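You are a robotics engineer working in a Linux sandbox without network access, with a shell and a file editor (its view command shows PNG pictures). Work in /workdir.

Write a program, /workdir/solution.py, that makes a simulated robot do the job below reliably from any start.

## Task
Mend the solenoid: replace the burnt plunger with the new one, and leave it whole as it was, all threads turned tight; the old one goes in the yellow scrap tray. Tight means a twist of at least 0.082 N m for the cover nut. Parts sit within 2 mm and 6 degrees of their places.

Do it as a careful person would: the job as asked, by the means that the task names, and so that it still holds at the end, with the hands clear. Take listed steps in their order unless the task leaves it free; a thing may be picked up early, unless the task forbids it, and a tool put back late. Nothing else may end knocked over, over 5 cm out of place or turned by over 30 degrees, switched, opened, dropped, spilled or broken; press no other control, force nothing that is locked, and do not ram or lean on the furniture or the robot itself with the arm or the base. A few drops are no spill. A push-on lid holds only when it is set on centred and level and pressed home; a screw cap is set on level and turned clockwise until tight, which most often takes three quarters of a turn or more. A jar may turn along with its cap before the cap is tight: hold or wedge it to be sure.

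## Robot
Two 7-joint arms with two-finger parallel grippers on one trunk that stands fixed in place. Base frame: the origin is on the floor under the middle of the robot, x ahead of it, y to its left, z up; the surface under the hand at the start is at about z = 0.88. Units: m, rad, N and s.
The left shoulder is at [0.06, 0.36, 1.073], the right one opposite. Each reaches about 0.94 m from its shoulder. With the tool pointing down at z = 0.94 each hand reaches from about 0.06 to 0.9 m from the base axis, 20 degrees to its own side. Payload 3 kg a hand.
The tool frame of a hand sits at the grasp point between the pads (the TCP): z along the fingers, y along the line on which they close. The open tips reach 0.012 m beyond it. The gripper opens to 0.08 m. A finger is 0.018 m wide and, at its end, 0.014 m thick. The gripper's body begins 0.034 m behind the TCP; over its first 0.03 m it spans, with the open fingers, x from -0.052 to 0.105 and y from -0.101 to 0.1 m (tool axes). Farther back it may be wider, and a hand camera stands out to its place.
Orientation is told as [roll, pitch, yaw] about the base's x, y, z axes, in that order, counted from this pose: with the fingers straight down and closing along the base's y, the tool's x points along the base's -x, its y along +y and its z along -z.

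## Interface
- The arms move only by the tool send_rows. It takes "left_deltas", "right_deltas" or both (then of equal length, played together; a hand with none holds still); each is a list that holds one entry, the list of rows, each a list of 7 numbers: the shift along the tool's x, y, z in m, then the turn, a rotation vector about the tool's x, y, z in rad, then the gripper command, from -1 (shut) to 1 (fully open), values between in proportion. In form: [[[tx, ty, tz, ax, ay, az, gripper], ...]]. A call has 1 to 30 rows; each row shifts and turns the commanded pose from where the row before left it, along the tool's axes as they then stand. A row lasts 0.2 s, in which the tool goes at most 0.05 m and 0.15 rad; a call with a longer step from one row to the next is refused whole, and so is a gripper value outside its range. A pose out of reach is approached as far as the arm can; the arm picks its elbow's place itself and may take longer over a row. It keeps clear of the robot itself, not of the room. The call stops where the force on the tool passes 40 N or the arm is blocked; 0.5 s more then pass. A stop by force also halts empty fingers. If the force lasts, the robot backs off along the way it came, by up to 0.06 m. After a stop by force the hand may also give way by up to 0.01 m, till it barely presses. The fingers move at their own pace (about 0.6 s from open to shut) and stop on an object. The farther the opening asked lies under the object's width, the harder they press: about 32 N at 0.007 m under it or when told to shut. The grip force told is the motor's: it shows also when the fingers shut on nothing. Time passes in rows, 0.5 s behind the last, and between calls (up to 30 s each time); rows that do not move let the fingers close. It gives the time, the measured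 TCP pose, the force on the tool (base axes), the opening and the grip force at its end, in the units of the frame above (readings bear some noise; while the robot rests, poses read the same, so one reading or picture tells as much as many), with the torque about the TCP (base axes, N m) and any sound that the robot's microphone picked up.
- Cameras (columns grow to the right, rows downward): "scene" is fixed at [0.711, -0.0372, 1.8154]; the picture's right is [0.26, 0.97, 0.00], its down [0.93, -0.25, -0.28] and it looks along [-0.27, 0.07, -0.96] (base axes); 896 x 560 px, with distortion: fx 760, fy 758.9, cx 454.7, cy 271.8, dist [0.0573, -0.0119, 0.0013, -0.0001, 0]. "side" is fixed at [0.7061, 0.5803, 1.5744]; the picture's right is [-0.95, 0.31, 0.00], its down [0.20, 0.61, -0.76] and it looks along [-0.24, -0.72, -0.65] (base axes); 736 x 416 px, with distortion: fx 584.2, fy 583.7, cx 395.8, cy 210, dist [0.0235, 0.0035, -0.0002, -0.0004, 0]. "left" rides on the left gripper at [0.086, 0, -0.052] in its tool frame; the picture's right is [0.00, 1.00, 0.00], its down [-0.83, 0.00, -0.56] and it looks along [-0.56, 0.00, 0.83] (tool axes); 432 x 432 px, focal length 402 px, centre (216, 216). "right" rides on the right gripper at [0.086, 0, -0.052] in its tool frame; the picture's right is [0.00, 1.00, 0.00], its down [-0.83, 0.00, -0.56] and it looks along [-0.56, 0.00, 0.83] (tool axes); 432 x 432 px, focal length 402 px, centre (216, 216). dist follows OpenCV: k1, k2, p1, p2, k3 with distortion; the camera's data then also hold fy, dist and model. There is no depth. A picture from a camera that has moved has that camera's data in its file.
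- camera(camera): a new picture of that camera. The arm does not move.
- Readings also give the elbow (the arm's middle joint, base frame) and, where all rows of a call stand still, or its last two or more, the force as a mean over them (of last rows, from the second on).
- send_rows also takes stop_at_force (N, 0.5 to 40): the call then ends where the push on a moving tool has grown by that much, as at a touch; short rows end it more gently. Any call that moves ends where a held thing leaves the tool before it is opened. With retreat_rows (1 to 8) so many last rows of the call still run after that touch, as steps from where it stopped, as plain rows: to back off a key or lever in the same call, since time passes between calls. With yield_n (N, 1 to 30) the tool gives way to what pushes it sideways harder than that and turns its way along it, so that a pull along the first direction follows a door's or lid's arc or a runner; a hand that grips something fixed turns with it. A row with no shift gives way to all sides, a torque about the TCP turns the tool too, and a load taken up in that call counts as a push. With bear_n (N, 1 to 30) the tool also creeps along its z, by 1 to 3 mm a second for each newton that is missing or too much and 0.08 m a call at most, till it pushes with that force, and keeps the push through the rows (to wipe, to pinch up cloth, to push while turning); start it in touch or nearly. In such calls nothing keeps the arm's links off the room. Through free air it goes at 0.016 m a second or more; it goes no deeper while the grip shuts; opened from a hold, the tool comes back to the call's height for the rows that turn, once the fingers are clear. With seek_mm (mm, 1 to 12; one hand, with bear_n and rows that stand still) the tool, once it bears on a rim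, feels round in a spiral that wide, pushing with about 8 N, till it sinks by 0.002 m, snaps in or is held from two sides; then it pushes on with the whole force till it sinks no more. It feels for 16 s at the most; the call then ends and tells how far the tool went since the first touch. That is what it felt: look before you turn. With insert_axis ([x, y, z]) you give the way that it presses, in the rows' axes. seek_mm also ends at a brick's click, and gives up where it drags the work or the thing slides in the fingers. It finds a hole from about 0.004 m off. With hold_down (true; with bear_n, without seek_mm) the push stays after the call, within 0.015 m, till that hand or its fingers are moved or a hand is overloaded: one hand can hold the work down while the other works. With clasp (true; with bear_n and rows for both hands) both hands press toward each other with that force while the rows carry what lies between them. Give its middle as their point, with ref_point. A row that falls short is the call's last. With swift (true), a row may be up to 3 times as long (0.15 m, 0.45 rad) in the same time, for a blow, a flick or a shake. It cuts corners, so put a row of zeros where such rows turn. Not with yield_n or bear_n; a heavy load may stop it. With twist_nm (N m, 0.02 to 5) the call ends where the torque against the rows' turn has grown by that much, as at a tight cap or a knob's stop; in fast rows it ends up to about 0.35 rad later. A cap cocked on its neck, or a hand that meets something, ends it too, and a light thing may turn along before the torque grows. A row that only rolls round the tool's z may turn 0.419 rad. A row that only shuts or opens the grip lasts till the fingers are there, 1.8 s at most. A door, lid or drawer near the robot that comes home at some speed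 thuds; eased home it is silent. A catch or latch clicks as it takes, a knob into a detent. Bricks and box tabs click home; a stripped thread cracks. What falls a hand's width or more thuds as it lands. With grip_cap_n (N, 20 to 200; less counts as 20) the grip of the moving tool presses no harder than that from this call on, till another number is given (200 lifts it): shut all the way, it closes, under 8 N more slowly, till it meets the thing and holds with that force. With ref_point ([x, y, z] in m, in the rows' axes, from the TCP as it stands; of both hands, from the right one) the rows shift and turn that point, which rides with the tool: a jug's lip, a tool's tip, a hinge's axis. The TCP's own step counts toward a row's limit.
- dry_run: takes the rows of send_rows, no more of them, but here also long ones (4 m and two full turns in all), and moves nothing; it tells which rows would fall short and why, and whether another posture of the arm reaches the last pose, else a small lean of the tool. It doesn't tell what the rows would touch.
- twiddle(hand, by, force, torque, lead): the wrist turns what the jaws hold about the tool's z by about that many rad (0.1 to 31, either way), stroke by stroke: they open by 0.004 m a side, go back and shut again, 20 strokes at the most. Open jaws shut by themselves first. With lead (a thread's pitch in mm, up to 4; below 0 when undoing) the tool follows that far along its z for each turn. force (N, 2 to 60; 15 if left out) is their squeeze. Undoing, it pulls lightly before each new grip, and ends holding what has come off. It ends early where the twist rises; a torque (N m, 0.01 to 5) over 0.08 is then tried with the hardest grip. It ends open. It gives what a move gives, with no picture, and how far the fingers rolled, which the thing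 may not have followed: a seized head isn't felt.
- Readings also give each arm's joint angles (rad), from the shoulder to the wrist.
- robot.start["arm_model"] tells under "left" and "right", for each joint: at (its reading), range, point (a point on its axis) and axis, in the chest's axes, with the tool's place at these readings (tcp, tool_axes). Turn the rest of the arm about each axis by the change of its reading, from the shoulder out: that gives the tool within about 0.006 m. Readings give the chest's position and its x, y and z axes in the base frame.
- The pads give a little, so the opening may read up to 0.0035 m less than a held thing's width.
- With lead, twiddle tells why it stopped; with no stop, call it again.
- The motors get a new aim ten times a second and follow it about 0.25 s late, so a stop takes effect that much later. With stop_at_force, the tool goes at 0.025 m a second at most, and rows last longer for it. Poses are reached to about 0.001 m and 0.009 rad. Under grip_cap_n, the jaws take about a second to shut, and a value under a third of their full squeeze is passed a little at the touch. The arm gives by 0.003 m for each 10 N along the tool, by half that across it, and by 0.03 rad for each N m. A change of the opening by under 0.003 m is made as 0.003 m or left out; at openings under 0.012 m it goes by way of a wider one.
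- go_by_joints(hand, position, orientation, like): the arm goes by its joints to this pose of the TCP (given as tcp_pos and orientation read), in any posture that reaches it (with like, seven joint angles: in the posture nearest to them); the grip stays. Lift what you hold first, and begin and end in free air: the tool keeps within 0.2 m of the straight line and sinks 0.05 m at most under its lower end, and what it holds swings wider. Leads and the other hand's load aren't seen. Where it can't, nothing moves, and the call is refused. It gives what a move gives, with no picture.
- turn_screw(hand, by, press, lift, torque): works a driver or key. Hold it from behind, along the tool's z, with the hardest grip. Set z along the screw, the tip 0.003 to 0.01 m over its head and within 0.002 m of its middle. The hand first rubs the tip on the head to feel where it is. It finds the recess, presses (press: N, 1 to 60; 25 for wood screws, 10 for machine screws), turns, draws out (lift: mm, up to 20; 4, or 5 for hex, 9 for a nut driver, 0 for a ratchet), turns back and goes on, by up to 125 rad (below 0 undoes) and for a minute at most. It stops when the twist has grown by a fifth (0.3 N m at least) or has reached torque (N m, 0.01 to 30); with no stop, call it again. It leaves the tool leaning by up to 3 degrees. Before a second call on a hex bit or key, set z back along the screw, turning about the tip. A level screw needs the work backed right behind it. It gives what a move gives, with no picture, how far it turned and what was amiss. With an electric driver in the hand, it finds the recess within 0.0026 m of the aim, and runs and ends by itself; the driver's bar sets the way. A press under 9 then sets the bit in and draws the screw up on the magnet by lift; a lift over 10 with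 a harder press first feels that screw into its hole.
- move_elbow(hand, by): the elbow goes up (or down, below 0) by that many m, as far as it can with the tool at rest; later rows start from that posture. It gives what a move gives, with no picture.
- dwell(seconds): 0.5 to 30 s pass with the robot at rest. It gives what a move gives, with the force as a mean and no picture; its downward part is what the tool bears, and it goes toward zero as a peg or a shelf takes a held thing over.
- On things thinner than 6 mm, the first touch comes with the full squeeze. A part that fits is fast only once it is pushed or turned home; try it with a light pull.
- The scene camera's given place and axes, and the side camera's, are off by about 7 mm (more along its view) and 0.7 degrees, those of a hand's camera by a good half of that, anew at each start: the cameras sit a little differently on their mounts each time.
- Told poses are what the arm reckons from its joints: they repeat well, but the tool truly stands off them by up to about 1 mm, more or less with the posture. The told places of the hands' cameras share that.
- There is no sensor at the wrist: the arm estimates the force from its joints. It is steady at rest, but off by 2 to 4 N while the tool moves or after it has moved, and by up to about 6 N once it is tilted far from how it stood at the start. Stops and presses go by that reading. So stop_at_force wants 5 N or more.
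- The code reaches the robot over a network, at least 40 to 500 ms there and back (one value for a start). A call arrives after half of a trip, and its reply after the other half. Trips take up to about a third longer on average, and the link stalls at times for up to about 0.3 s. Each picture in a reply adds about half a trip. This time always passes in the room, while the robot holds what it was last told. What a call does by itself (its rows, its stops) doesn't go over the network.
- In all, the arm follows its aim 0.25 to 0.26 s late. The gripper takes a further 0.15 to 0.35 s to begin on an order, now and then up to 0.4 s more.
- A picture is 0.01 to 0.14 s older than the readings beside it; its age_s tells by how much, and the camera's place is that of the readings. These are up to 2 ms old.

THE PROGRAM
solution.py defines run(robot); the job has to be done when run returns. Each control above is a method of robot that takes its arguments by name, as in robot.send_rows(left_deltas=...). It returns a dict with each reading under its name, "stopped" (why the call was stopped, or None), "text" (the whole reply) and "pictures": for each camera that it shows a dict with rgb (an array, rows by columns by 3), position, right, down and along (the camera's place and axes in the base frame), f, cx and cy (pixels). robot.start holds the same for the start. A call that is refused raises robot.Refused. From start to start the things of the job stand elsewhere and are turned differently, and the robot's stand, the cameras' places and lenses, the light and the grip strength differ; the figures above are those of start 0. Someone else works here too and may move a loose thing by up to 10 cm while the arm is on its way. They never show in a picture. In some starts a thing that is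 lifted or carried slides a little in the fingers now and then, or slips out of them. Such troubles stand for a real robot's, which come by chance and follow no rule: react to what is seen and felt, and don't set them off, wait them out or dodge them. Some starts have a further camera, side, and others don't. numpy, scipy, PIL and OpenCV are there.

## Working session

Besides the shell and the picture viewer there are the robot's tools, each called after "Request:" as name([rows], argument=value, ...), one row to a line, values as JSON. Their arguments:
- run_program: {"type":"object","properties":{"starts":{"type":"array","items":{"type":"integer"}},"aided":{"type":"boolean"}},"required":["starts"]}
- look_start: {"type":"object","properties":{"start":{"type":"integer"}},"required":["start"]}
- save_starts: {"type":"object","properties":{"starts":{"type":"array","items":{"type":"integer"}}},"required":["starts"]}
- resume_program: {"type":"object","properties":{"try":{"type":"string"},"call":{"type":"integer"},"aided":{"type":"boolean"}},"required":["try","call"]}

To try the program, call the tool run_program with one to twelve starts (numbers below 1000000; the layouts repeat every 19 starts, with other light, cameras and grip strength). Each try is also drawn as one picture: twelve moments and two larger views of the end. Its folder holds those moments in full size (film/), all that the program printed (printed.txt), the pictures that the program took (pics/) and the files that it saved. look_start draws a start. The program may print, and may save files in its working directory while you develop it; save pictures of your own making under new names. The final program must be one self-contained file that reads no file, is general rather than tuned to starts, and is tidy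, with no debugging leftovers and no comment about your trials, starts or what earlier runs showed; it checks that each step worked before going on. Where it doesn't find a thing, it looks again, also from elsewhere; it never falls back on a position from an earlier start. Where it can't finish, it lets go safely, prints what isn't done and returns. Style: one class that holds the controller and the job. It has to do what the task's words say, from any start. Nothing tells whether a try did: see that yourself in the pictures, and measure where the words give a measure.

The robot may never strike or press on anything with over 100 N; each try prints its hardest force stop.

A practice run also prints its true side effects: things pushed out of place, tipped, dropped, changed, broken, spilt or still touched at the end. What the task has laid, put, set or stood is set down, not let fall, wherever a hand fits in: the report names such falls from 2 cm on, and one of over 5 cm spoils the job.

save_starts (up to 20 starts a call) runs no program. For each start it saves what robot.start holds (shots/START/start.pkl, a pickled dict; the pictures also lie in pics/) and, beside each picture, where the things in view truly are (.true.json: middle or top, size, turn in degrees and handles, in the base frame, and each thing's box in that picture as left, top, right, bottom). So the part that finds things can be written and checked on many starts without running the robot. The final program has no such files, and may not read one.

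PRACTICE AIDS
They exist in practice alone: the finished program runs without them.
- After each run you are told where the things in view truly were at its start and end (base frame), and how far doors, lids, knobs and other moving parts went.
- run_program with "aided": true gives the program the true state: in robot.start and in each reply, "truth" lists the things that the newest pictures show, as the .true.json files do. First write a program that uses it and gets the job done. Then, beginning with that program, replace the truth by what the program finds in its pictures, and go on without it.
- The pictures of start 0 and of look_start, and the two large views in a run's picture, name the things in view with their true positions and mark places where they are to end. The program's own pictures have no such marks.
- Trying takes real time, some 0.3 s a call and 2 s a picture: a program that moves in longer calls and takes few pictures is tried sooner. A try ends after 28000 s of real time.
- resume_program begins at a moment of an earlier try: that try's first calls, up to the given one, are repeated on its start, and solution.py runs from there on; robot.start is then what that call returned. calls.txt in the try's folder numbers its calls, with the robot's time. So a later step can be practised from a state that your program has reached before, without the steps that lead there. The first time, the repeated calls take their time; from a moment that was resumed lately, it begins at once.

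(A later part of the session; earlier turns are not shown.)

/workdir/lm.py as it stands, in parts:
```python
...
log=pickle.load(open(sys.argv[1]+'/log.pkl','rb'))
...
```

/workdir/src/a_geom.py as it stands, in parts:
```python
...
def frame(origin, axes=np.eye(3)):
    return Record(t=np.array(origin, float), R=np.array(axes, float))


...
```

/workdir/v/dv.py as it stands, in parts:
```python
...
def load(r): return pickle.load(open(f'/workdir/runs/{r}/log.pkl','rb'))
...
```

```bash
cd /workdir; cat src/d_find.py; cat v/dv.py; cat lm.py zoom.py
```

```text
# ---------------------------------------------------------------- finding things

GOOD_FIT = 0.55


def standing_slack(kind, height=0.002):
    return np.array([0.01, 0.01, height, 1e-3, 1e-3, 0.2 if kind.period else 1e-3])


def line_up(view, kind, guess, hidden=(), reach=36):
    """Turns and shifts the model over the picture until its outline runs along the part's colour, then fits it."""
    shifts = np.dstack(np.meshgrid(*[np.arange(-reach, reach + 1, 2.0)] * 2)).reshape(-1, 1, 2)
    best, start = 0.0, None
    for yaw in np.arange(0, kind.period, np.pi / 21) if kind.period else [0.0]:
        pose = frame(guess.t, guess.R @ rotation(yaw * UP))
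        score, count = np.zeros(len(shifts)), 0
        for colour, (_, pixels, normals) in model_edges(view, kind.model, pose, hidden).items():
            sure, pixels, normals = colour_maps(view, colour)[0], pixels[::2], normals[::2]
            score += (sample(sure, pixels + shifts - 2.5 * normals) - sample(sure, pixels + shifts + 2.5 * normals)).sum(1)
            count += len(pixels)
        if score.max() / max(count, 20) > best:
            best, middle = score.max() / max(count, 20), outward(pose, kind.centre * UP)
            moved = unproject(view, project(view, middle) + shifts[score.argmax(), 0], middle[2])
            start = frame(pose.t + moved - middle, pose.R)
    return start and refine(view, kind.model, start, standing_slack(kind), hidden=hidden)


def find_part(view, kind, table, hidden=()):
    """The places in the picture where such a part may stand on the table, the best fit first."""
    mask = cv2.morphologyEx(np.uint8(colour_maps(view, kind.colour)[0] > 0.5), cv2.MORPH_CLOSE, np.ones((3, 3)))
    _, _, stats, centres = cv2.connectedComponentsWithStats(mask)
    points = unproject(view, centres[1:], table + kind.centre)
    area = stats[1:, cv2.CC_STAT_AREA] * (inward(view.camera, points)[:, 2] / view.f) ** 2
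    share = area / max(cv2.contourArea(np.float32(solid.loops[0])) for solid in kind.model if solid.colour == kind.colour)
    likely = [i for i in np.argsort(np.abs(np.log(share / 0.8)))[:6] if 0.12 < share[i] < 6 and stats[i + 1, cv2.CC_STAT_AREA] > 60]
    fits = [line_up(view, kind, frame(at_height(points[i], table)), hidden) for i in likely]
    return sorted((fit for fit in fits if fit), key=lambda fit: -fit.quality)


def track(view, kind, pose, hidden=()):
    """The part's pose if it stands about where it did, with its yaw counted on from the old one."""
    fit = refine(view, kind.model, pose, standing_slack(kind), (10, 6, 3, 2), hidden)
    if fit.quality < GOOD_FIT:
        fit = line_up(view, kind, pose, hidden)
    return counted_on(fit, pose, kind) if fit and fit.quality >= GOOD_FIT else None


def counted_on(fit, old, kind):
    turn = yaw_of(old) - yaw_of(fit)
    pose = upright(fit.t, yaw_of(old) - (wrap(turn, kind.period) if kind.period else 0.0))
    pose.quality = fit.quality
    return pose


def hull(kind, pose):
    return outward(pose, np.vstack([at_height(1.05 * solid.loops[0], z) for solid in kind.model for z in solid.z]))


NUT_CELL = 0.2 * MM


def plane_patch(view, pose, half, cell):
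    """The log brightness of a square of the pose's xy plane; rows run along its x."""
    marks = np.arange(-round(half / cell), round(half / cell) + 1) * cell
    pixels = project(view, outward(pose, at_height(np.dstack(np.meshgrid(marks, marks, indexing='ij')), 0.0)))
    return np.float32(np.log(sample(view.grey, pixels) + 15)), marks, pixels


def nut_pattern(cell):
    """A nut's end face, with the camera toward the last rows: a dark hole, a light ring and a gleaming chamfer."""
    marks = np.arange(-round(7 * MM / cell), round(7 * MM / cell) + 1) * cell / MM
    x, y = np.meshgrid(marks, marks, indexing='ij')
    r = np.hypot(x, y) + 1e-6
    pattern = np.select([r < 3.25, r < 5.0, r < 6.2], [-1.0, 0.45, 0.2 + 0.7 * np.maximum(x / r, 0)], 0.0)
    return cv2.GaussianBlur(np.float32(pattern), (0, 0), max(0.3 * MM / cell, 0.5))


def facing_camera(view, point):
    return upright(point, bearing(view.camera.t - point))


def nut_near(view, top, reach):
    """The middle of the upper face of a standing nut within reach of top, and how well it fits the pattern."""
    plane, pattern = facing_camera(view, top), nut_pattern(NUT_CELL)
    patch, marks, _ = plane_patch(view, plane, reach + 7 * MM, NUT_CELL)
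    score = cv2.matchTemplate(patch, pattern, cv2.TM_CCOEFF_NORMED)
    peak = np.array(np.unravel_index(score.argmax(), score.shape)) + len(pattern) // 2
    return outward(plane, at_height(marks[peak], 0.0)), score.max()


def nut_yaw(view, top):
    """The direction of a corner of a standing nut, from its six sides and the edges between them."""
    def contrast(points, tangents, normals):
        pixels, across = image_normals(view, points, tangents, normals)
        return np.log((sample(view.grey, (pixels + across)[None]) + 15) / (sample(view.grey, (pixels - across)[None]) + 15)).mean()

    def score(yaw):
        toward, total, steps = bearing(view.camera.t - top), 0.0, np.linspace(-1, 1, 7)[:, None]
        for corner in yaw + np.arange(6) * TURN / 6:
            out, side = at_height(heading(corner), 0.0), at_height(heading(corner + TURN / 12), 0.0)
            if np.cos(corner - toward) > -0.45:
                total += abs(contrast(top + 6.85 * MM * out + (3 * steps - 5.5) * MM * UP, UP, at_height(heading(toward + np.pi / 2), 0.0))) ** 0.5
            if np.cos(corner + TURN / 12 - toward) < 0:
                total += abs(contrast(top + (6 * side + 2.6 * steps * np.cross(UP, side) - 0.4 * UP) * MM, np.cross(UP, side), side)) ** 0.5
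        return total

    return max(np.arange(0, TURN / 6, TURN / 144), key=score)


def find_nuts(view, table, centre, reach):
    """The nuts that stand on the table within reach of centre, the best fit first."""
    plane, cell = facing_camera(view, at_height(centre, table + NUT.centre)), 0.6 * MM
    patch, marks, pixels = plane_patch(view, plane, reach + 7 * MM, cell)
    pattern = nut_pattern(cell)
    rim = len(pattern) // 2
    score = cv2.matchTemplate(patch, pattern, cv2.TM_CCOEFF_NORMED) * inside(view, pixels, 10)[rim:-rim, rim:-rim]
    peaks = np.argwhere((score > 0.5) & (score == cv2.dilate(score, np.ones_like(pattern, np.uint8))))
    nuts = []
    for peak in sorted(peaks, key=lambda peak: -score[tuple(peak)])[:12]:
        top, quality = nut_near(view, outward(plane, at_height(marks[peak + rim], 0.0)), 1.5 * MM)
        if quality > 0.62:
            nuts.append(upright(top - NUT.centre * UP, nut_yaw(view, top)))
            nuts[-1].quality = quality
    return sorted(nuts, key=lambda nut: -nut.quality)


# ---------------------------------------------------------------- the hand camera's mount

def finger_marks(gap):
    """Points on the fingers in tool axes, and the normals of their edges: pad against backing, and the tips."""
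    seams = [[8.5, side * (gap / 2 / MM + 9.44), z, 0, side, 0] for side in (-1, 1) for z in np.linspace(-4, 8, 10)]
    tips = [[8.5, side * (gap / 2 / MM + y), 10.45, 0, 0, 1] for side in (-1, 1) for y in np.linspace(3, 12.5, 10)]
    marks = np.array(seams + tips)
    return marks[:, :3] * MM, marks[:, 3:]


def finger_slopes(view, mount, shifts, offsets):
    """For each shift of the mount and each finger mark, the steepness of the picture at these offsets across the edge."""
    points, normals = finger_marks(view.gap)
    held = Record(**{**vars(view), 'camera': mount})
    _, across = image_normals(held, points, np.cross(normals, [1, 0, 0]), normals)
    pixels = project(held, points - shifts[:, None])
    spots = pixels[:, :, None] + offsets[:, None] * across[:, None]
    slope = sample(view.grey, spots + across[:, None]) - sample(view.grey, spots - across[:, None])
    return np.where(normals[:, 2:] > 0, np.abs(slope), slope) * inside(view, pixels)[..., None], pixels, across


def mount_by_fingers(views, mount):
    """Shifts the mount until the fingers appear where they are in all the pictures."""
    for span, count in ((0.012, 25), (0.0012, 13)):
        shifts = np.stack(np.meshgrid(*[np.linspace(-span, span, count)] * 3), -1).reshape(-1, 3)
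        slopes = [finger_slopes(view, mount, shifts, np.arange(-1.0, 2) * (span > 0.005) * 1.5)[0].max(2) for view in views]
        mount = frame(mount.t + shifts[np.sqrt(np.clip(slopes, 0, 60)).sum((0, 2)).argmax()], mount.R)
    return mount


def mount_by_solenoid(views, fits, mount):
    """Adjusts the mount so that the fingers and the solenoid agree in all views; gives the mount and the solenoid."""
    fingers, offsets = [], np.arange(-3, 3.1, 0.5)
    for view in views:
        slope, pixels, across = finger_slopes(view, mount, np.zeros((1, 3)), offsets)
        shift, found = strongest_step(slope[0], 0.4, offsets)
        fingers.append((finger_marks(view.gap)[0][found], (pixels[0] + shift[:, None] * across)[found], across[found]))

    def unpack(x):
        return compose(mount, frame(x[:3], rotation(x[3:6]))), upright(fits[0].t + x[6:9], yaw_of(fits[0]) + x[9])

    def errors(x):
        trial, solenoid = unpack(x)
        parts = [x[:3] / 0.003, x[3:6] / 0.006, x[10:] / (0.25 * MM)]
        for view, fit, marks, stray in zip(views, fits, fingers, x[10:].reshape(-1, 3)):
            seen = Record(**{**vars(view), 'camera': compose(view.tool, trial)})
            turned = upright(solenoid.t + stray, yaw_of(fit) + wrap(yaw_of(solenoid) - yaw_of(fit), TURN / 3))
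            pixels = np.r_[misfit(seen, turned, fit.matches), misfit(seen, view.tool, marks) / 0.7]
            parts.append(pixels / (1 + (pixels / 1.5) ** 2) ** 0.25)
        return np.concatenate(parts)

    return unpack(least_squares(errors, np.zeros(10 + 3 * len(views)), x_scale=MM).x)


# ---------------------------------------------------------------- free room on the table

MAP_CELL = 2 * MM


def map_value(layer, corner, points):
    return sample(np.float32(layer), ((points[..., :2] - corner) / MAP_CELL)[..., ::-1])


def bare_table(views, cells):
    """The cells that are grey and look alike from one view to the next, and for each view those it shows so."""
    grains, seen, grey = [], [], []
    for view in views:
        pixels = project(view, cells)
        shade = sample(cv2.GaussianBlur(np.log(view.grey + 10), (0, 0), 0.7), pixels)
        grains.append(shade - cv2.GaussianBlur(shade, (0, 0), 3))
        unhidden = cv2.erode(paint(view, finger_hulls(view), np.ones_like(view.grey), 0), np.ones((15, 15)))
        seen.append(inside(view, pixels, 8) & (sample(unhidden, pixels) > 0.5))
        grey.append(sample(view.hsv[1], pixels) < 0.22)
    votes, voters = np.zeros((2, len(views), *cells.shape[:2]), np.float32)
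    for i in range(len(views)):
        for j in range(max(i - 3, 0), i):
            both, energy = (cv2.GaussianBlur(m, (0, 0), 4) for m in (2 * grains[i] * grains[j], grains[i] ** 2 + grains[j] ** 2))
            votes[[i, j]] += seen[i] & seen[j] & grey[i] & grey[j] & (both > 0.55 * energy)
            voters[[i, j]] += seen[i] & seen[j]
    bare = cv2.medianBlur(np.uint8(votes.sum(0) > 0.45 * voters.sum(0)), 5)
    bare = cv2.morphologyEx(bare, cv2.MORPH_OPEN, np.ones((9, 9))) > 0
    return bare, bare & (votes > 0)


def map_table(views, table, centre, half=0.5):
    """For each cell, the bare room round it and the height above which some view looks through to bare table."""
    marks = np.arange(-half, half, MAP_CELL)
    cells = at_height(np.dstack(np.meshgrid(marks, marks, indexing='ij')) + centre[:2], table)
    corner = cells[0, 0, :2]
    bare, shown = bare_table(views, cells)
    # What lies between the robot and the table's near edge is open air.
    sector = np.int32((np.arctan2(cells[..., 1], cells[..., 0]) + np.pi) / 0.02)
    distance, edge = apart(cells, np.zeros(2)), np.full(sector.max() + 1, np.inf)
    np.minimum.at(edge, sector[bare], distance[bare])
    air = (distance < edge[sector] + 0.01) & np.isfinite(edge[sector])
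    heights = np.full(bare.shape, 0.2, np.float32)
    for level in (0.115, 0.09, 0.045):
        for view, mask in zip(views, shown):
            eye = view.camera.t
            behind = eye + (cells - eye) * (eye[2] - table) / (eye[2] - table - level)
            heights[map_value(mask, corner, behind) > 0.5] = level
    heights[bare | air] = 0.0
    room = cv2.distanceTransform(np.pad(np.uint8(bare), 1), cv2.DIST_L2, 5)[1:-1, 1:-1] * MAP_CELL
    return Record(cells=cells, corner=corner, room=room, heights=cv2.medianBlur(heights, 5))
import pickle,sys
exec(open('/workdir/src/a_geom.py').read())
import os
if os.path.exists('/workdir/src/b_parts.py'): exec(open('/workdir/src/b_parts.py').read())
exec(open('/workdir/src/c_vision.py').read())
if os.path.exists('/workdir/src/d_find.py'): exec(open('/workdir/src/d_find.py').read())
np.set_printoptions(precision=2,suppress=True,linewidth=170)
_a=np.arcsin(.5627); MOUNT=frame([.0865,0,-.0517],[[0,-np.cos(_a),-np.sin(_a)],[1,0,0],[0,-np.sin(_a),np.cos(_a)]])
CALS=pickle.load(open('/workdir/v/cals2.pkl','rb'))
RUNS=['012_start%d'%i for i in (3,5,6,7,8,12,14,17,18)]
def mount(r): c=CALS[r]; return compose(MOUNT,frame(c[:3],rotation(c[3:])))
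def load(r): return pickle.load(open(f'/workdir/runs/{r}/log.pkl','rb'))
def V(e,m=MOUNT):
    h=e['cam']
    if h=='scene': v=make_view(e['pic'],camera_pose(e['pic']))
    else:
        tool=frame(e['read'][h+'_tcp_pos'],Rotation.from_euler('xyz',e['read'][h+'_orientation']).as_matrix()@np.diag([-1.,1,-1]))
        v=make_view(e['pic'],compose(tool,m),tool,e['read'][h+'_finger_gap'])
    v.raw=e['pic']['rgb']; v.e=e; return v
def tr(e,name): return [t for t in e['truth'] if t['name']==name and 'centre' in t]
def truth(e,name):
    L=tr(e,name)
    if not L: return None
    t=L[0]; a=np.radians(t['yaw']+90); off={'solenoid body':.0052,'solenoid cover':.0073}.get(name,0)
    return upright(at_height(np.array(t['centre'][:2])-off*heading(a),t['foot_top_z'][0]),a)
def draw(v,model,pose,sc=2,crop=None,hidden=()):
    im=cv2.resize(v.raw,None,fx=sc,fy=sc,interpolation=cv2.INTER_CUBIC)
    for P,U,N in model_edges(v,model,pose,hidden).values():
        for u in U: cv2.circle(im,tuple(np.int32((u+.5)*sc)),1,(255,0,255),-1)
    if crop:
        c=np.int32(project(v,outward(pose,crop[1]*UP))*sc); w=crop[0]//2; im=np.pad(im,((w,w),(w,w),(0,0))); c=np.clip(c,0,432*sc-1); im=im[c[1]:c[1]+2*w,c[0]:c[0]+2*w]
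    return im
def mont(ims,cols,name='/workdir/my/m.png'):
    ims=list(ims)
    while len(ims)%cols: ims.append(ims[0]*0)
    cv2.imwrite(name,np.vstack([np.hstack(ims[i:i+cols]) for i in range(0,len(ims),cols)])[...,::-1])
import sys,pickle
from PIL import Image, ImageDraw
log=pickle.load(open(sys.argv[1]+'/log.pkl','rb'))
cols=int(sys.argv[2]); sc=float(sys.argv[3]); sel=sys.argv[4:]
L=[(i,e) for i,e in enumerate(log) if not sel or e['tag'] in sel or str(i) in sel]
w=int(432*sc)
W=Image.new('RGB',(w*cols,w*((len(L)+cols-1)//cols)))
for k,(i,e) in enumerate(L):
    im=Image.fromarray(e['pic']['rgb']); im=im.resize((w,int(im.height*w/im.width)),Image.LANCZOS)
    ImageDraw.Draw(im).text((3,3),f"{i} {e['tag']}",fill=(255,0,255))
    W.paste(im,((k%cols)*w,(k//cols)*w))
W.save('my/m.png')
import sys,pickle,cv2,numpy as np
# zoom.py cols size run:idx:x0:y0:w ...
cols=int(sys.argv[1]); S=int(sys.argv[2]); C={}; out=[]
for a in sys.argv[3:]:
    r,i,x,y,w=a.split(':'); i,x,y,w=map(int,(i,x,y,w))
    if r not in C: C[r]=pickle.load(open(f'runs/{r}/log.pkl','rb'))
    im=C[r][i]['pic']['rgb'][y:y+w,x:x+w]
    im=cv2.resize(im,(S,S),interpolation=cv2.INTER_CUBIC).copy(); cv2.putText(im,f'{r[-7:]}:{i}',(3,12),0,0.45,(255,0,255)); out.append(im)
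while len(out)%cols: out.append(out[0]*0)
cv2.imwrite('my/m.png',np.vstack([np.hstack(out[i:i+cols]) for i in range(0,len(out),cols)])[...,::-1])
```

```bash
cd /workdir; sed -i "s/Image.fromarray(e\['pic'\]\['rgb'\])/Image.fromarray(dec(e['pic']['rgb']))/; 1a import cv2\ndec=lambda a: a if a.ndim==3 else cv2.imdecode(a,1)" lm.py
sed -i "s/im=C\[r\]\[i\]\['pic'\]\['rgb'\]\[/im=dec(C[r][i]['pic']['rgb'])[/; 1a dec=lambda a: a if a.ndim==3 else cv2.imdecode(a,1)" zoom.py
python - <<'E'
s=open('v/dv.py').read()
s=s.replace("def load(r): return pickle.load(open(f'/workdir/runs/{r}/log.pkl','rb'))","""def load(r):
    L=pickle.load(open(f'/workdir/runs/{r}/log.pkl','rb'))
    for e in L:
        if e['pic']['rgb'].ndim<3: e['pic']['rgb']=cv2.imdecode(e['pic']['rgb'],1)
    return L""").replace("    h=e['cam']\n","    h=e['cam']\n    if 'mount' in e and m is MOUNT: m=frame(*e['mount'])\n")
open('v/dv.py','w').write(s)
E
cut -c1-170 runs/016_start13/trace.txt | grep -v "see solenoid"
```

```text
   0 c0 p-1 STEP find the parts
  31 c21 p6 calib [np.float64(0.94), np.float64(0.96), np.float64(0.83), np.float64(0.98), np.float64(0.91), np.float64(0.91)]
  31 c21 p6 calib [np.float64(0.93), np.float64(0.96), np.float64(0.85), np.float64(0.96), np.float64(0.91), np.float64(0.91)]
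  31 c21 p6 table 0.88 mount [ 90.92   3.25 -47.2 ]
  56 c46 p18 STEP take off cover nut 1
 188 c83 p26 pull 2.0 0.0114
 207 c90 p26 set down cover nut [ 0.1  -0.46 -0.31]
 210 c93 p27 see nut 0.9105 [-0.2  0.6  0. ]
 210 c93 p27 STEP take off cover nut 2
 338 c131 p35 pull 2.0 0.0114
 354 c138 p35 set down cover nut [-0.26 -0.66 -1.04]
 357 c141 p36 see nut 0.8889 [-0.63 -0.03  0.  ]
 357 c141 p36 STEP take off cover nut 3
 490 c179 p44 pull 1.9 0.0114
 506 c186 p44 set down cover nut [ 0.46 -0.14  0.13]
 509 c189 p45 see nut 0.8908 [-1.29  0.67  0.  ]
 509 c189 p45 STEP take off the cover
 519 c197 p47 take out cover -0.3833 0.094
 534 c203 p47 set down cover [ 0.46 -0.1   0.05]
 537 c206 p48 see cover 0.9482 [ 0.31 -0.17 -0.25]
 537 c206 p48 STEP take out the arc shield
 547 c214 p50 take out arc shield 0.7948 0.0892
 560 c220 p50 set down arc shield [ 0.18  0.14 -0.24]
 563 c223 p51 see arc shield 1.0 [-0.14 -0.32 -0.3 ]
 563 c223 p51 STEP put the burnt plunger in the scrap tray
 573 c231 p53 take out burnt plunger 0.2756 0.0841
 580 c236 p54 see scrap tray 0.6623 [12.37 -7.42 -1.5 ]
 581 c238 p55 see scrap tray 0.8069 [-0.03  0.5   0.89]
 589 c241 p55 set down burnt plunger [0.39 0.   2.08]
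 592 c244 p56 STEP fit the new plunger
 596 c247 p57 see new plunger 0.9888 [12.62 -9.16 -0.96]
 597 c249 p58 see new plunger 0.974 [ 0.12 -0.1  -0.06]
 600 c251 p59 see new plunger 0.8667 [ 0.39 -0.72 -0.53]
 605 c255 p60 held new plunger by far view [31.63  0.   57.7 ] close [30.61  0.43 58.64] 0.5714 0.011
 618 c260 p60 set down new plunger [ 0.28  0.29 -1.58]
 622 c263 p61 see new plunger 0.8556 [-1.3  -0.72 -1.87]
 624 c266 p62 see new plunger 1.0 [-0.93 -0.6   1.09]
 628 c268 p63 see new plunger 0.9778 [ 0.77  0.43 -0.88]
 632 c272 p64 held new plunger by far view [ 0.2   0.   65.91] close [ 0.65  0.29 65.44] 0.7714 0.011
 640 c279 p66 hold [-0.35  0.59  0.66] -0.0001 0.8571
 640 c279 p66 SETBACK the new plunger slid in the fingers
 651 c283 p66 set down new plunger [-0.37 -0.28 -1.28]
 653 c286 p67 see new plunger 1.0 [ 0.19 -0.23 -1.15]
 656 c289 p68 see new plunger 1.0 [-0.36 -0.11  0.68]
 659 c291 p69 see new plunger 0.9889 [ 0.25  0.13 -1.02]
 663 c295 p70 held new plunger by far view [-0.43  0.   65.44] close [ 0.26  0.39 65.08] 0.7794 0.011
 671 c302 p72 hold [-0.41  0.58  0.69] -0.0001 0.8824
 671 c302 p72 SETBACK the new plunger slid in the fingers
 682 c306 p72 set down new plunger [ 0.95 -0.56 -1.22]
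 685 c309 p73 see new plunger 1.0 [ 0.1  -0.08 -1.47]
 687 c312 p74 see new plunger 1.0 [-0.5   0.    0.61]
 690 c314 p75 see new plunger 1.0 [ 0.63  0.25 -0.68]
 694 c318 p76 held new plunger by far view [ 0.1  0.  65.5] close [ 0.75 -0.16 65.14] 0.7714 0.0111
 702 c325 p78 hold [-0.25  0.46  0.5 ] -0.0001 0.8714
 702 c325 p78 studs [-0.08 -0.04 -0.  ] -0.3737 42
 710 c329 p78 PECK new plunger 0 [0.3  0.02] z 26.5
 713 c332 p79 home new plunger [ 0.12 -0.25 -1.12] 0.9455
 713 c332 p79 STEP fit the arc shield
 715 c335 p80 see arc shield 1.0 [ 0.5  -0.81  0.13]
 720 c337 p81 see arc shield 1.0 [-0.55  0.9   0.28]
 724 c341 p82 held arc shield by far view [ 0.21  0.   22.13] close [ 0.08 -0.01 22.19] 0.925 0.018
 732 c348 p84 hold [-0.09  0.25  0.27] 0.0 0.925
 732 c348 p84 studs [-0.05  0.01  0.  ] -0.2276 34
 738 c352 p84 PECK arc shield 0 [-0.69  1.37] z 68.8
 741 c355 p85 home arc shield [ 0.64 -0.88 -0.66] 0.9756
 741 c355 p85 STEP fit the cover
 744 c358 p86 see cover 1.0 [ 0.01 -0.08  0.33]
 748 c360 p87 see cover 0.9372 [ 0.08  0.17 -0.12]
 753 c364 p88 held cover by far view [ 0.25  0.   17.8 ] close [ 0.82 -0.   17.69] 0.8987 0.0431
 760 c371 p90 hold [ 0.12 -0.25 -0.44] -0.2912 0.6962
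 760 c371 p90 studs [-0.1   0.08  0.  ] -0.0744 18
 767 c375 p90 PECK cover 0 [-0.06 -0.87] z 77.4
 770 c378 p91 home cover [ 0.17 -0.22 -0.18] 0.9784
 770 c378 p91 STEP screw on cover nut 1
 773 c381 p92 see nut 0.9299 [ 0.83 -0.55  0.  ]
 778 c383 p93 see nut 0.9134 [-0.65  0.55  0.  ]
 782 c387 p94 held cover nut by far view [-0.78  0.   15.06] close [-1.99  0.15 15.06] 0.7592 0.0114
 790 c394 p96 hold [-0.41 -0.18  0.  ] 0.0 0.5246
 790 c394 p96 studs [-0.03  0.61  0.  ] 0.0 3
 795 c398 p96 PECK cover nut 0 [-0.6  -0.29] z 86.1
 908 c423 p101 twist 0.12 -30.5 ['fingers rolled: 1.047', 'strokes: 1']
 918 c426 p101 twist 0.12 -29.9 ['fingers rolled: 1.047', 'strokes: 1']
 933 c429 p101 twist 0.12 19.4 ['fingers rolled: 0.035', 'strokes: 2', 'stopped: the twist at the wrist rose to the torque asked for']
 946 c432 p102 twist 0.168 14.2 ['fingers rolled: 0.017', 'strokes: 2', 'stopped: the twist at the wrist rose to the torque asked for']
 947 c434 p103 STEP screw on cover nut 2
 950 c437 p104 see nut 0.9053 [ 0.35 -0.28  0.  ]
 955 c439 p105 see nut 0.8859 [-0.01  0.45  0.  ]
 959 c443 p106 held cover nut by far view [-0.2   0.   15.16] close [-1.81  0.34 15.17] 0.671 0.0114
 967 c450 p108 hold [ 0.19 -0.4   0.01] 0.0 0.6704
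 967 c450 p108 studs [-0.05  0.43  0.  ] -0.0 23
 972 c454 p108 PECK cover nut 0 [0.33 0.06] z 86.2
1086 c479 p113 twist 0.12 -30.3 ['fingers rolled: 1.047', 'strokes: 1']
1096 c482 p113 twist 0.12 -30.1 ['fingers rolled: 1.047', 'strokes: 1']
1112 c485 p113 twist 0.12 15.3 ['fingers rolled: 0.035', 'strokes: 2', 'stopped: the twist at the wrist rose to the torque asked for']
1124 c488 p114 twist 0.168 8.5 ['fingers rolled: 0.035', 'strokes: 2', 'stopped: the twist at the wrist rose to the torque asked for']
1126 c490 p115 STEP screw on cover nut 3
1129 c493 p116 see nut 0.9206 [ 0.69 -0.72  0.  ]
1134 c495 p117 see nut 0.8877 [-0.15  0.42  0.  ]
1138 c499 p118 held cover nut by far view [ 0.42  0.   14.96] close [ 1.    0.42 14.96] 0.71 0.0114
1146 c506 p120 hold [-0.36 -0.19 -0.  ] 0.0 0.4974
1146 c506 p120 studs [ 0.02 -0.36 -0.  ] -0.0 3
1152 c510 p120 PECK cover nut 0 [-0.44  0.96] z 85.9
1262 c535 p125 twist 0.12 -30.1 ['fingers rolled: 1.047', 'strokes: 1']
1272 c538 p125 twist 0.12 -30.1 ['fingers rolled: 1.047', 'strokes: 1']
1288 c541 p125 twist 0.12 17.0 ['fingers rolled: 0.035', 'strokes: 2', 'stopped: the twist at the wrist rose to the torque asked for']
1301 c544 p126 twist 0.168 7.6 ['fingers rolled: 0.017', 'strokes: 2', 'stopped: the twist at the wrist rose to the torque asked for']
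```

```bash
cd /workdir; cut -c1-170 runs/016_start0/trace.txt | grep -v "see solenoid" | awk '/fit the new/{p=1} p' | cut -c1-130; echo; cut -c1-170 runs/016_start1/trace.txt | awk '/fit the new/{p=1} p' | grep -v "see solenoid"| cut -c1-130
```

```text
 654 c252 p57 STEP fit the new plunger
 657 c255 p58 see new plunger 1.0 [ 8.07 -6.82 -0.39]
 658 c257 p59 see new plunger 1.0 [0.22 0.24 0.79]
 662 c259 p60 see new plunger 0.9888 [ 0.05 -0.42 -0.87]
 667 c263 p61 held new plunger by far view [-0.54  0.   64.48] close [-0.11 -0.19 64.55] 0.873 0.0112
 678 c270 p63 hold [ 0.03 -0.47 -0.45] -0.0 0.873
 678 c270 p63 studs [-0.01  0.47  0.  ] 0.0468 39
 687 c274 p63 PECK new plunger 0 [-0.05 -0.12] z 26.9
 690 c277 p64 home new plunger [ 0.44  0.49 -1.16] 0.9649
 690 c277 p64 STEP fit the arc shield
 695 c280 p65 see arc shield 1.0 [ 0.44  0.53 -0.23]
 701 c282 p66 see arc shield 1.0 [-0.39 -0.67  0.13]
 706 c286 p67 held arc shield by far view [ 0.72  0.   22.53] close [ 1.25  0.08 21.57] 1.0 0.018
 715 c293 p69 hold [-0.08  0.11  0.1 ] 0.0 1.0
 715 c293 p69 studs [-0.07  0.44  0.  ] -0.0275 31
 722 c297 p69 PECK arc shield 0 [-0.41  0.52] z 69.7
 725 c300 p70 home arc shield [ 1.08  0.91 -0.9 ] 0.9268
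 725 c300 p70 STEP fit the cover
 731 c303 p71 see cover 1.0 [ 0.35 -0.08  0.63]
 736 c305 p72 see cover 0.9792 [-0.08  0.04 -0.94]
 742 c309 p73 held cover by far view [-0.48  0.   17.59] close [-0.08 -0.05 17.52] 0.9878 0.0432
 753 c316 p75 hold [ 0.01 -0.14 -0.17] -0.2678 0.7229
 753 c316 p75 studs [ 0.12  0.19 -0.  ] -0.2528 16
 761 c320 p75 PECK cover 0 [-0.21 -0.91] z 77.8
 764 c323 p76 home cover [ 0.19  0.08 -0.09] 0.9429
 764 c323 p76 STEP screw on cover nut 1
 768 c326 p77 see nut 0.9091 [-0.22 -0.59  0.  ]
 773 c328 p78 see nut 0.8904 [0.09 0.8  0.  ]
 778 c332 p79 held cover nut by far view [-0.34  0.   15.01] close [-0.33  0.2  15.01] 0.7226 0.0115
 788 c339 p81 hold [-0.  0. -0.] 0.0 0.592
 788 c339 p81 studs [ 0.46 -0.4  -0.  ] 0.0 25
 794 c343 p81 PECK cover nut 0 [-0.23  0.74] z 86.0
 912 c368 p86 twist 0.12 -30.4 ['fingers rolled: 1.047', 'strokes: 1']
 922 c371 p86 twist 0.12 -30.0 ['fingers rolled: 1.047', 'strokes: 1']
 938 c374 p86 twist 0.12 17.5 ['fingers rolled: 0.035', 'strokes: 2', 'stopped: the twist at the wrist rose to the torque asked fo
 952 c377 p87 twist 0.168 5.7 ['fingers rolled: 0.017', 'strokes: 2', 'stopped: the twist at the wrist rose to the torque asked fo
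 954 c379 p88 STEP screw on cover nut 2
 959 c382 p89 see nut 0.9149 [ 0.  -0.2  0. ]
 964 c384 p90 see nut 0.9103 [0.  0.2 0. ]
 969 c388 p91 held cover nut by far view [ 0.25  0.   15.31] close [ 0.85  0.19 15.31] 0.7301 0.0114
 979 c395 p93 hold [ 0.45 -1.13 -0.  ] -0.0 0.6542
 979 c395 p93 SETBACK the cover nut slid in the fingers
 993 c399 p93 set down cover nut [-0.22  0.02  0.1 ]
 996 c402 p94 see nut 0.8985 [-0.18  0.22  0.  ]
 999 c405 p95 see nut 0.9133 [0.4  0.01 0.  ]
1004 c407 p96 see nut 0.9046 [-0.2  0.2  0. ]
1010 c411 p97 held cover nut by far view [ 0.22  0.   15.01] close [ 0.23  0.4  15.01] 0.7195 0.0114
1019 c418 p99 hold [ 0.18 -1.06 -0.01] -0.0 0.6655
1019 c418 p99 SETBACK the cover nut slid in the fingers
1033 c422 p99 set down cover nut [-0.19 -0.72  0.  ]
1036 c425 p100 see nut 0.9054 [0.63 0.35 0.  ]
1039 c428 p101 see nut 0.9149 [-0.19 -0.4   0.  ]
1045 c430 p102 see nut 0.9067 [-0.36  0.62  0.  ]
1050 c434 p103 held cover nut by far view [ 0.44  0.   16.21] close [-0.56  0.02 16.21] 0.6708 0.0115
1060 c441 p105 hold [1.   0.02 0.01] -0.0 0.6327
1060 c441 p105 SETBACK the cover nut slid in the fingers
1069 c444 p105 STOP stopped in row 20 (left hand): the held thing left the tool; the commanded pose is now the measured one
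1069 c444 p105 FAIL the cover nut slipped out of the fingers

 689 c242 p53 STEP fit the new plunger
 696 c245 p54 see new plunger 1.0 [9.22 1.98 0.11]
 698 c247 p55 see new plunger 1.0 [0.09 0.21 0.52]
 702 c249 p56 see new plunger 0.9888 [-0.44  0.09 -1.32]
 708 c253 p57 held new plunger by far view [-0.04  0.   64.4 ] close [ 0.11 -0.06 64.  ] 0.65 0.0112
 719 c260 p59 hold [0.32 0.13 0.28] -0.0001 0.7377
 719 c260 p59 studs [-0.29  0.25  0.  ] 0.5867 34
 729 c264 p59 PECK new plunger 0 [ 0.47 -0.18] z 27.3
 733 c267 p60 home new plunger [ 0.09  0.07 -0.58] 0.8136
 733 c267 p60 STEP fit the arc shield
 739 c270 p61 see arc shield 1.0 [-0.37 -0.47 -0.3 ]
 744 c272 p62 see arc shield None None
 744 c272 p62 SETBACK the arc shield is no longer under the hand
 749 c275 p63 see arc shield None None
 749 c275 p63 SEARCH arc shield [0.67 0.2  0.88]
 758 c280 p65 see arc shield 1.0 [ 0.28 -0.2  -0.58]
 764 c282 p66 see arc shield 1.0 [-0.66 -0.18  0.53]
 770 c286 p67 held arc shield by far view [ 0.49  0.   21.68] close [ 1.   -0.23 21.04] 0.9783 0.0183
 781 c293 p69 hold [-0.37 -0.04  0.25] 0.0 0.9565
 781 c293 p69 studs [-0.15  0.25  0.  ] 0.5457 33
 789 c297 p69 PECK arc shield 0 [0.24 0.51] z 71.0
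 792 c300 p70 home arc shield [ 0.67 -1.08 -1.  ] 1.0
 792 c300 p70 STEP fit the cover
 796 c303 p71 see cover 1.0 [-0.01 -0.3   0.61]
 802 c305 p72 see cover 0.9897 [ 0.02  0.34 -0.25]
 809 c309 p73 held cover by far view [-0.17  0.   17.14] close [-0.15  0.09 17.57] 0.9884 0.0433
 819 c316 p75 hold [-0.14  0.   -0.19] -0.1344 0.8023
 819 c316 p75 studs [0.01 0.   0.  ] -0.0047 7
 828 c320 p75 PECK cover 0 [-0.03 -1.22] z 77.6
 832 c323 p76 home cover [ 0.08 -0.14 -0.09] 0.9928
 832 c323 p76 STEP screw on cover nut 1
 837 c326 p77 see nut 0.9137 [ 0.17 -0.41  0.  ]
 843 c328 p78 see nut 0.8976 [-0.16  0.23  0.  ]
 848 c332 p79 held cover nut by far view [-0.46  0.   15.32] close [-1.86  0.39 15.31] 0.749 0.0117
 859 c339 p81 hold [-0.27  0.08 -0.01] -0.0 0.5859
 859 c339 p81 studs [ 0.53 -0.2   0.  ] 0.0 24
 867 c343 p81 PECK cover nut 0 [-0.95 -0.75] z 85.4
 991 c368 p86 twist 0.12 -30.1 ['fingers rolled: 1.047', 'strokes: 1']
1002 c371 p86 twist 0.12 -30.0 ['fingers rolled: 1.047', 'strokes: 1']
1018 c374 p86 twist 0.12 20.0 ['fingers rolled: 0.035', 'strokes: 2', 'stopped: the twist at the wrist rose to the torque asked fo
1032 c377 p87 twist 0.168 12.3 ['fingers rolled: 0.035', 'strokes: 2', 'stopped: the twist at the wrist rose to the torque asked f
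1034 c379 p88 STEP screw on cover nut 2
1039 c382 p89 see nut 0.9096 [-0.15  0.42  0.  ]
1045 c384 p90 see nut 0.8871 [-0.11 -0.39  0.  ]
1051 c388 p91 held cover nut by far view [ 0.43  0.   15.92] close [-0.17  0.2  15.92] 0.6855 0.0114
1063 c395 p93 hold [ 0.02 -0.45 -0.  ] -0.0 0.7062
1063 c395 p93 studs [ 0.02 -0.18 -0.  ] -0.0 4
1073 c400 p93 PECK cover nut 0 [-0.99  0.33] z 86.1
1195 c425 p98 twist 0.12 -30.2 ['fingers rolled: 1.047', 'strokes: 1']
1206 c428 p98 twist 0.12 -29.9 ['fingers rolled: 1.047', 'strokes: 1']
1223 c431 p98 twist 0.12 17.9 ['fingers rolled: 0.035', 'strokes: 2', 'stopped: the twist at the wrist rose to the torque asked fo
1237 c434 p99 twist 0.168 10.1 ['fingers rolled: 0.035', 'strokes: 2', 'stopped: the twist at the wrist rose to the torque asked f
1239 c436 p100 STEP screw on cover nut 3
1245 c439 p101 see nut 0.9258 [ 0.11 -0.43  0.  ]
1251 c441 p102 see nut 0.9141 [0.21 0.56 0.  ]
1257 c445 p103 held cover nut by far view [-0.31  0.   15.62] close [-0.91  0.19 15.62] 0.6896 0.0114
1267 c452 p105 hold [ 0.  0. -0.] -0.0 0.5667
1267 c452 p105 studs [-0.01  0.44 -0.  ] 0.0 4
1274 c456 p105 PECK cover nut 0 [-0.05 -0.94] z 85.9
1303 c462 p106 SETBACK the solenoid is not where it was
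1306 c463 p106 SEARCH cover nut None
1342 c487 p118 FAIL the cover nut is nowhere to be seen
```

```bash
cd /workdir; python lm.py runs/016_start0 4 1 79 81 91 93 97 99 103 105; cp my/m.png my/m0.png;  python lm.py runs/016_start1 4 1 61 62 63 65 103 105 106 107
```

```text
(no output)
```

View /workdir/my/m0.png

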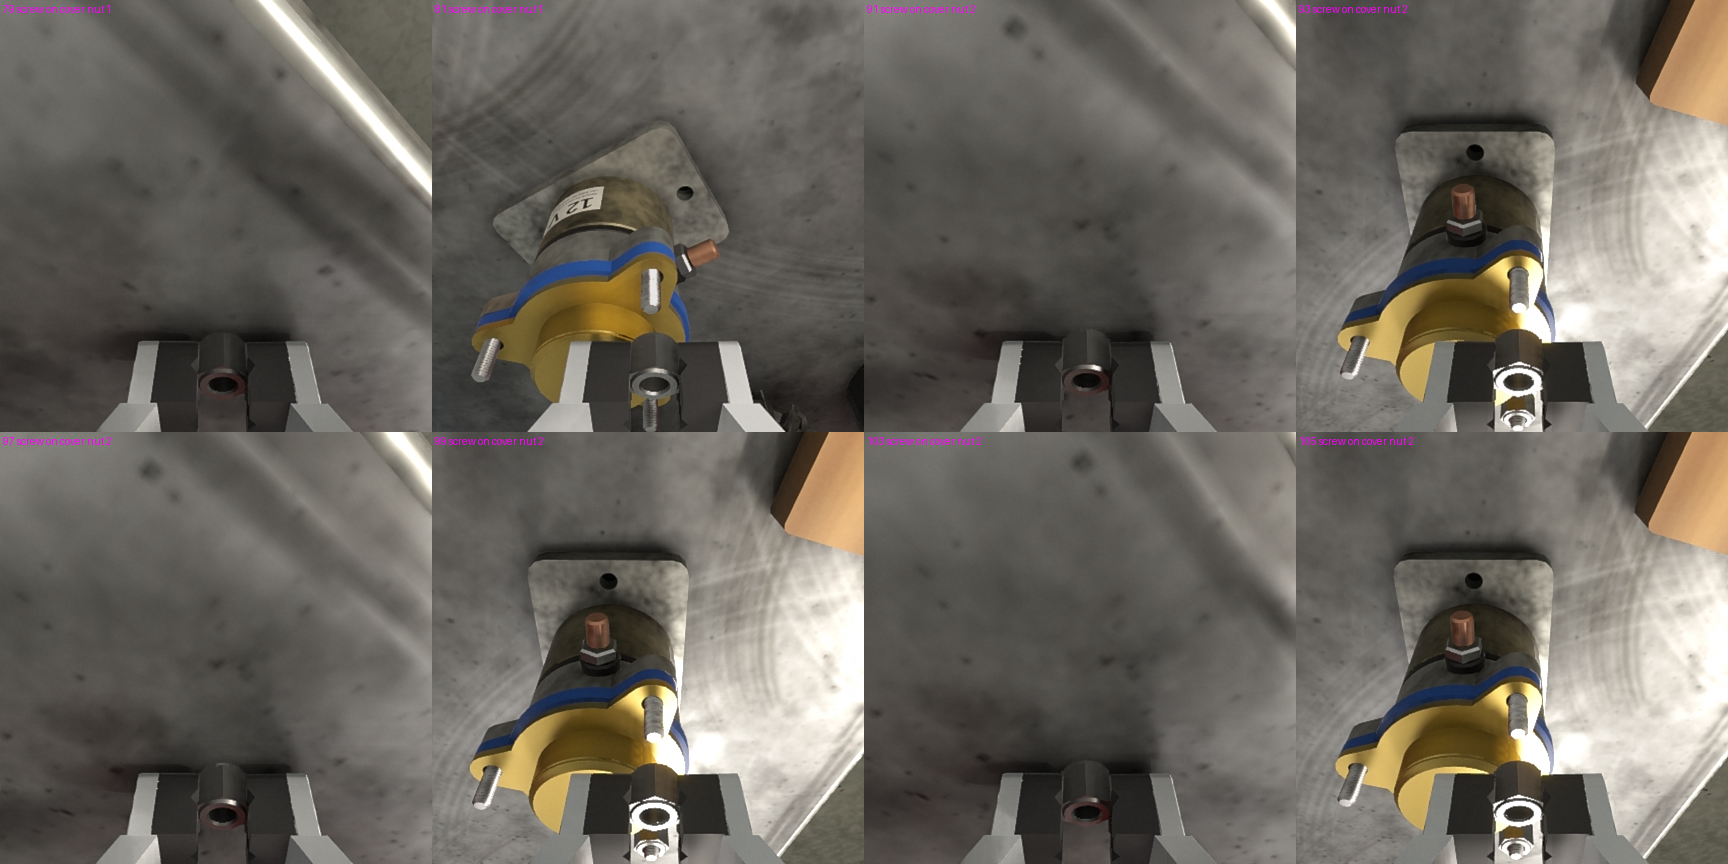

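View /workdir/my/m.png

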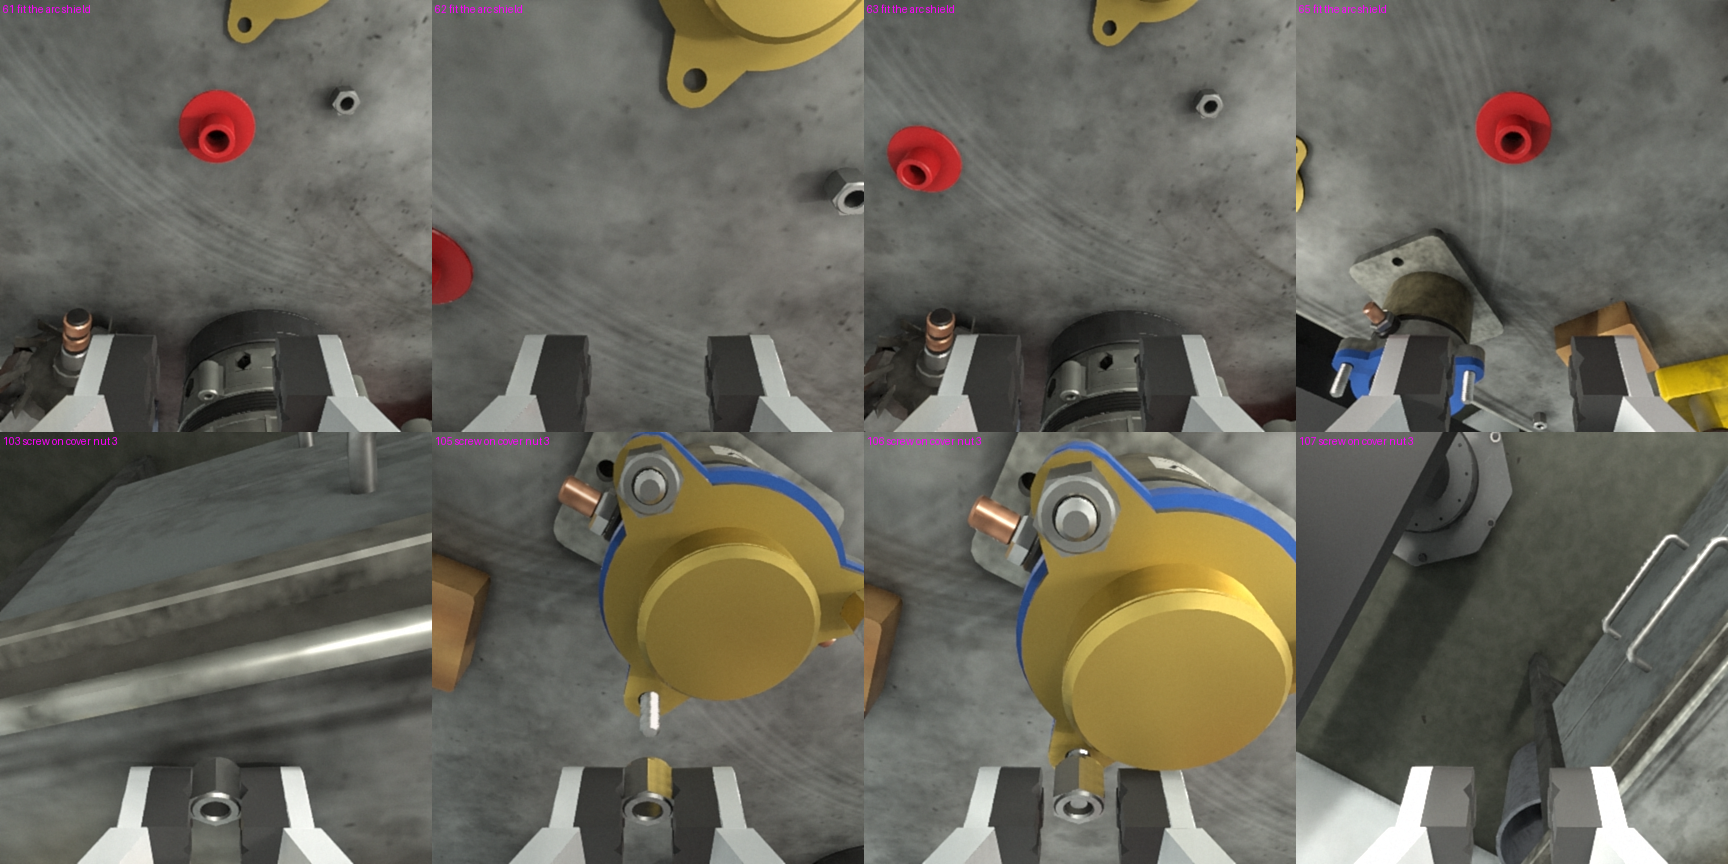

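```bash
cd /workdir; ls runs/016_start0 runs/016_start0/film | head -40; tail -5 runs/016_start0/calls.txt | cut -c1-250; cat runs/016_start0/printed.txt | tail; grep -n "see solenoid" runs/016_start1/trace.txt | tail -22 | cut -c1-100; grep -l "left the tool" runs/*/*.txt
```

```text
runs/016_start0:
calls.txt
film
film.png
log.pkl
pics
printed.txt
solution.py
state.pkl
trace.txt

runs/016_start0/film:
00_0s.png
01_30s.png
02_55s.png
03_100s.png
04_165s.png
05_236s.png
06_313s.png
07_449s.png
08_638s.png
09_834s.png
10_938s.png
11_1075s.png
442 1061.7 s send_rows
443 1064.4 s send_rows
444 1069.0 s send_rows
445 1071.8 s send_rows
446 1074.8 s send_rows
Trying again: the cover nut slid in the fingers
Trying again: the cover nut slid in the fingers
Trying again: the cover nut slid in the fingers
Giving up: the cover nut slipped out of the fingers. Not done: screw on cover nut 2; screw on cover nut 3.
92: 816 c313 p74 see solenoid 0.9739 [ 0.    0.17 -1.23]
93: 819 c316 p75 see solenoid 1.0 [-0.16 -0.57  0.61]
97: 832 c323 p76 see solenoid 0.75 [0.42 0.13 0.5 ]
103: 856 c336 p80 see solenoid 0.7784 [-0.61  0.98  0.48]
104: 859 c339 p81 see solenoid 0.855 [-0.51 -0.44 -0.52]
108: 895 c349 p82 see solenoid 0.7876 [0.09 1.09 1.01]
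109: 918 c353 p83 see solenoid 0.8214 [-0.57 -0.   -0.64]
110: 941 c357 p84 see solenoid 0.7879 [-0.21  0.95 -0.1 ]
111: 964 c361 p85 see solenoid 0.7778 [-0.71  0.1  -0.25]
112: 981 c365 p86 see solenoid 0.7895 [-0.92  0.39 -0.12]
117:1034 c379 p88 see solenoid 0.8571 [-0.23 -0.04  0.32]
122:1060 c392 p92 see solenoid 0.7802 [ 0.05  0.02 -0.58]
123:1063 c395 p93 see solenoid 0.6949 [ 0.79 -0.88  0.28]
127:1101 c406 p94 see solenoid 0.5789 [-0.83 -1.6  -0.17]
128:1123 c410 p95 see solenoid 0.5878 [-0.19  0.66  0.1 ]
129:1146 c414 p96 see solenoid 0.5986 [-0.24 -0.47 -0.18]
130:1168 c418 p97 see solenoid 0.551 [ 0.09  0.11 -0.23]
131:1185 c422 p98 see solenoid 0.5862 [-0.39 -0.64  0.48]
136:1239 c436 p100 see solenoid 0.7158 [ 0.26 -0.24  0.09]
141:1264 c449 p104 see solenoid 0.7135 [0.15 0.54 0.25]
142:1267 c452 p105 see solenoid 0.6667 [-0.02 -0.13 -0.77]
146:1303 c462 p106 see solenoid None None
runs/005_start1/printed.txt
runs/012_start18/printed.txt
runs/012_start6/printed.txt
runs/016_start0/trace.txt
```

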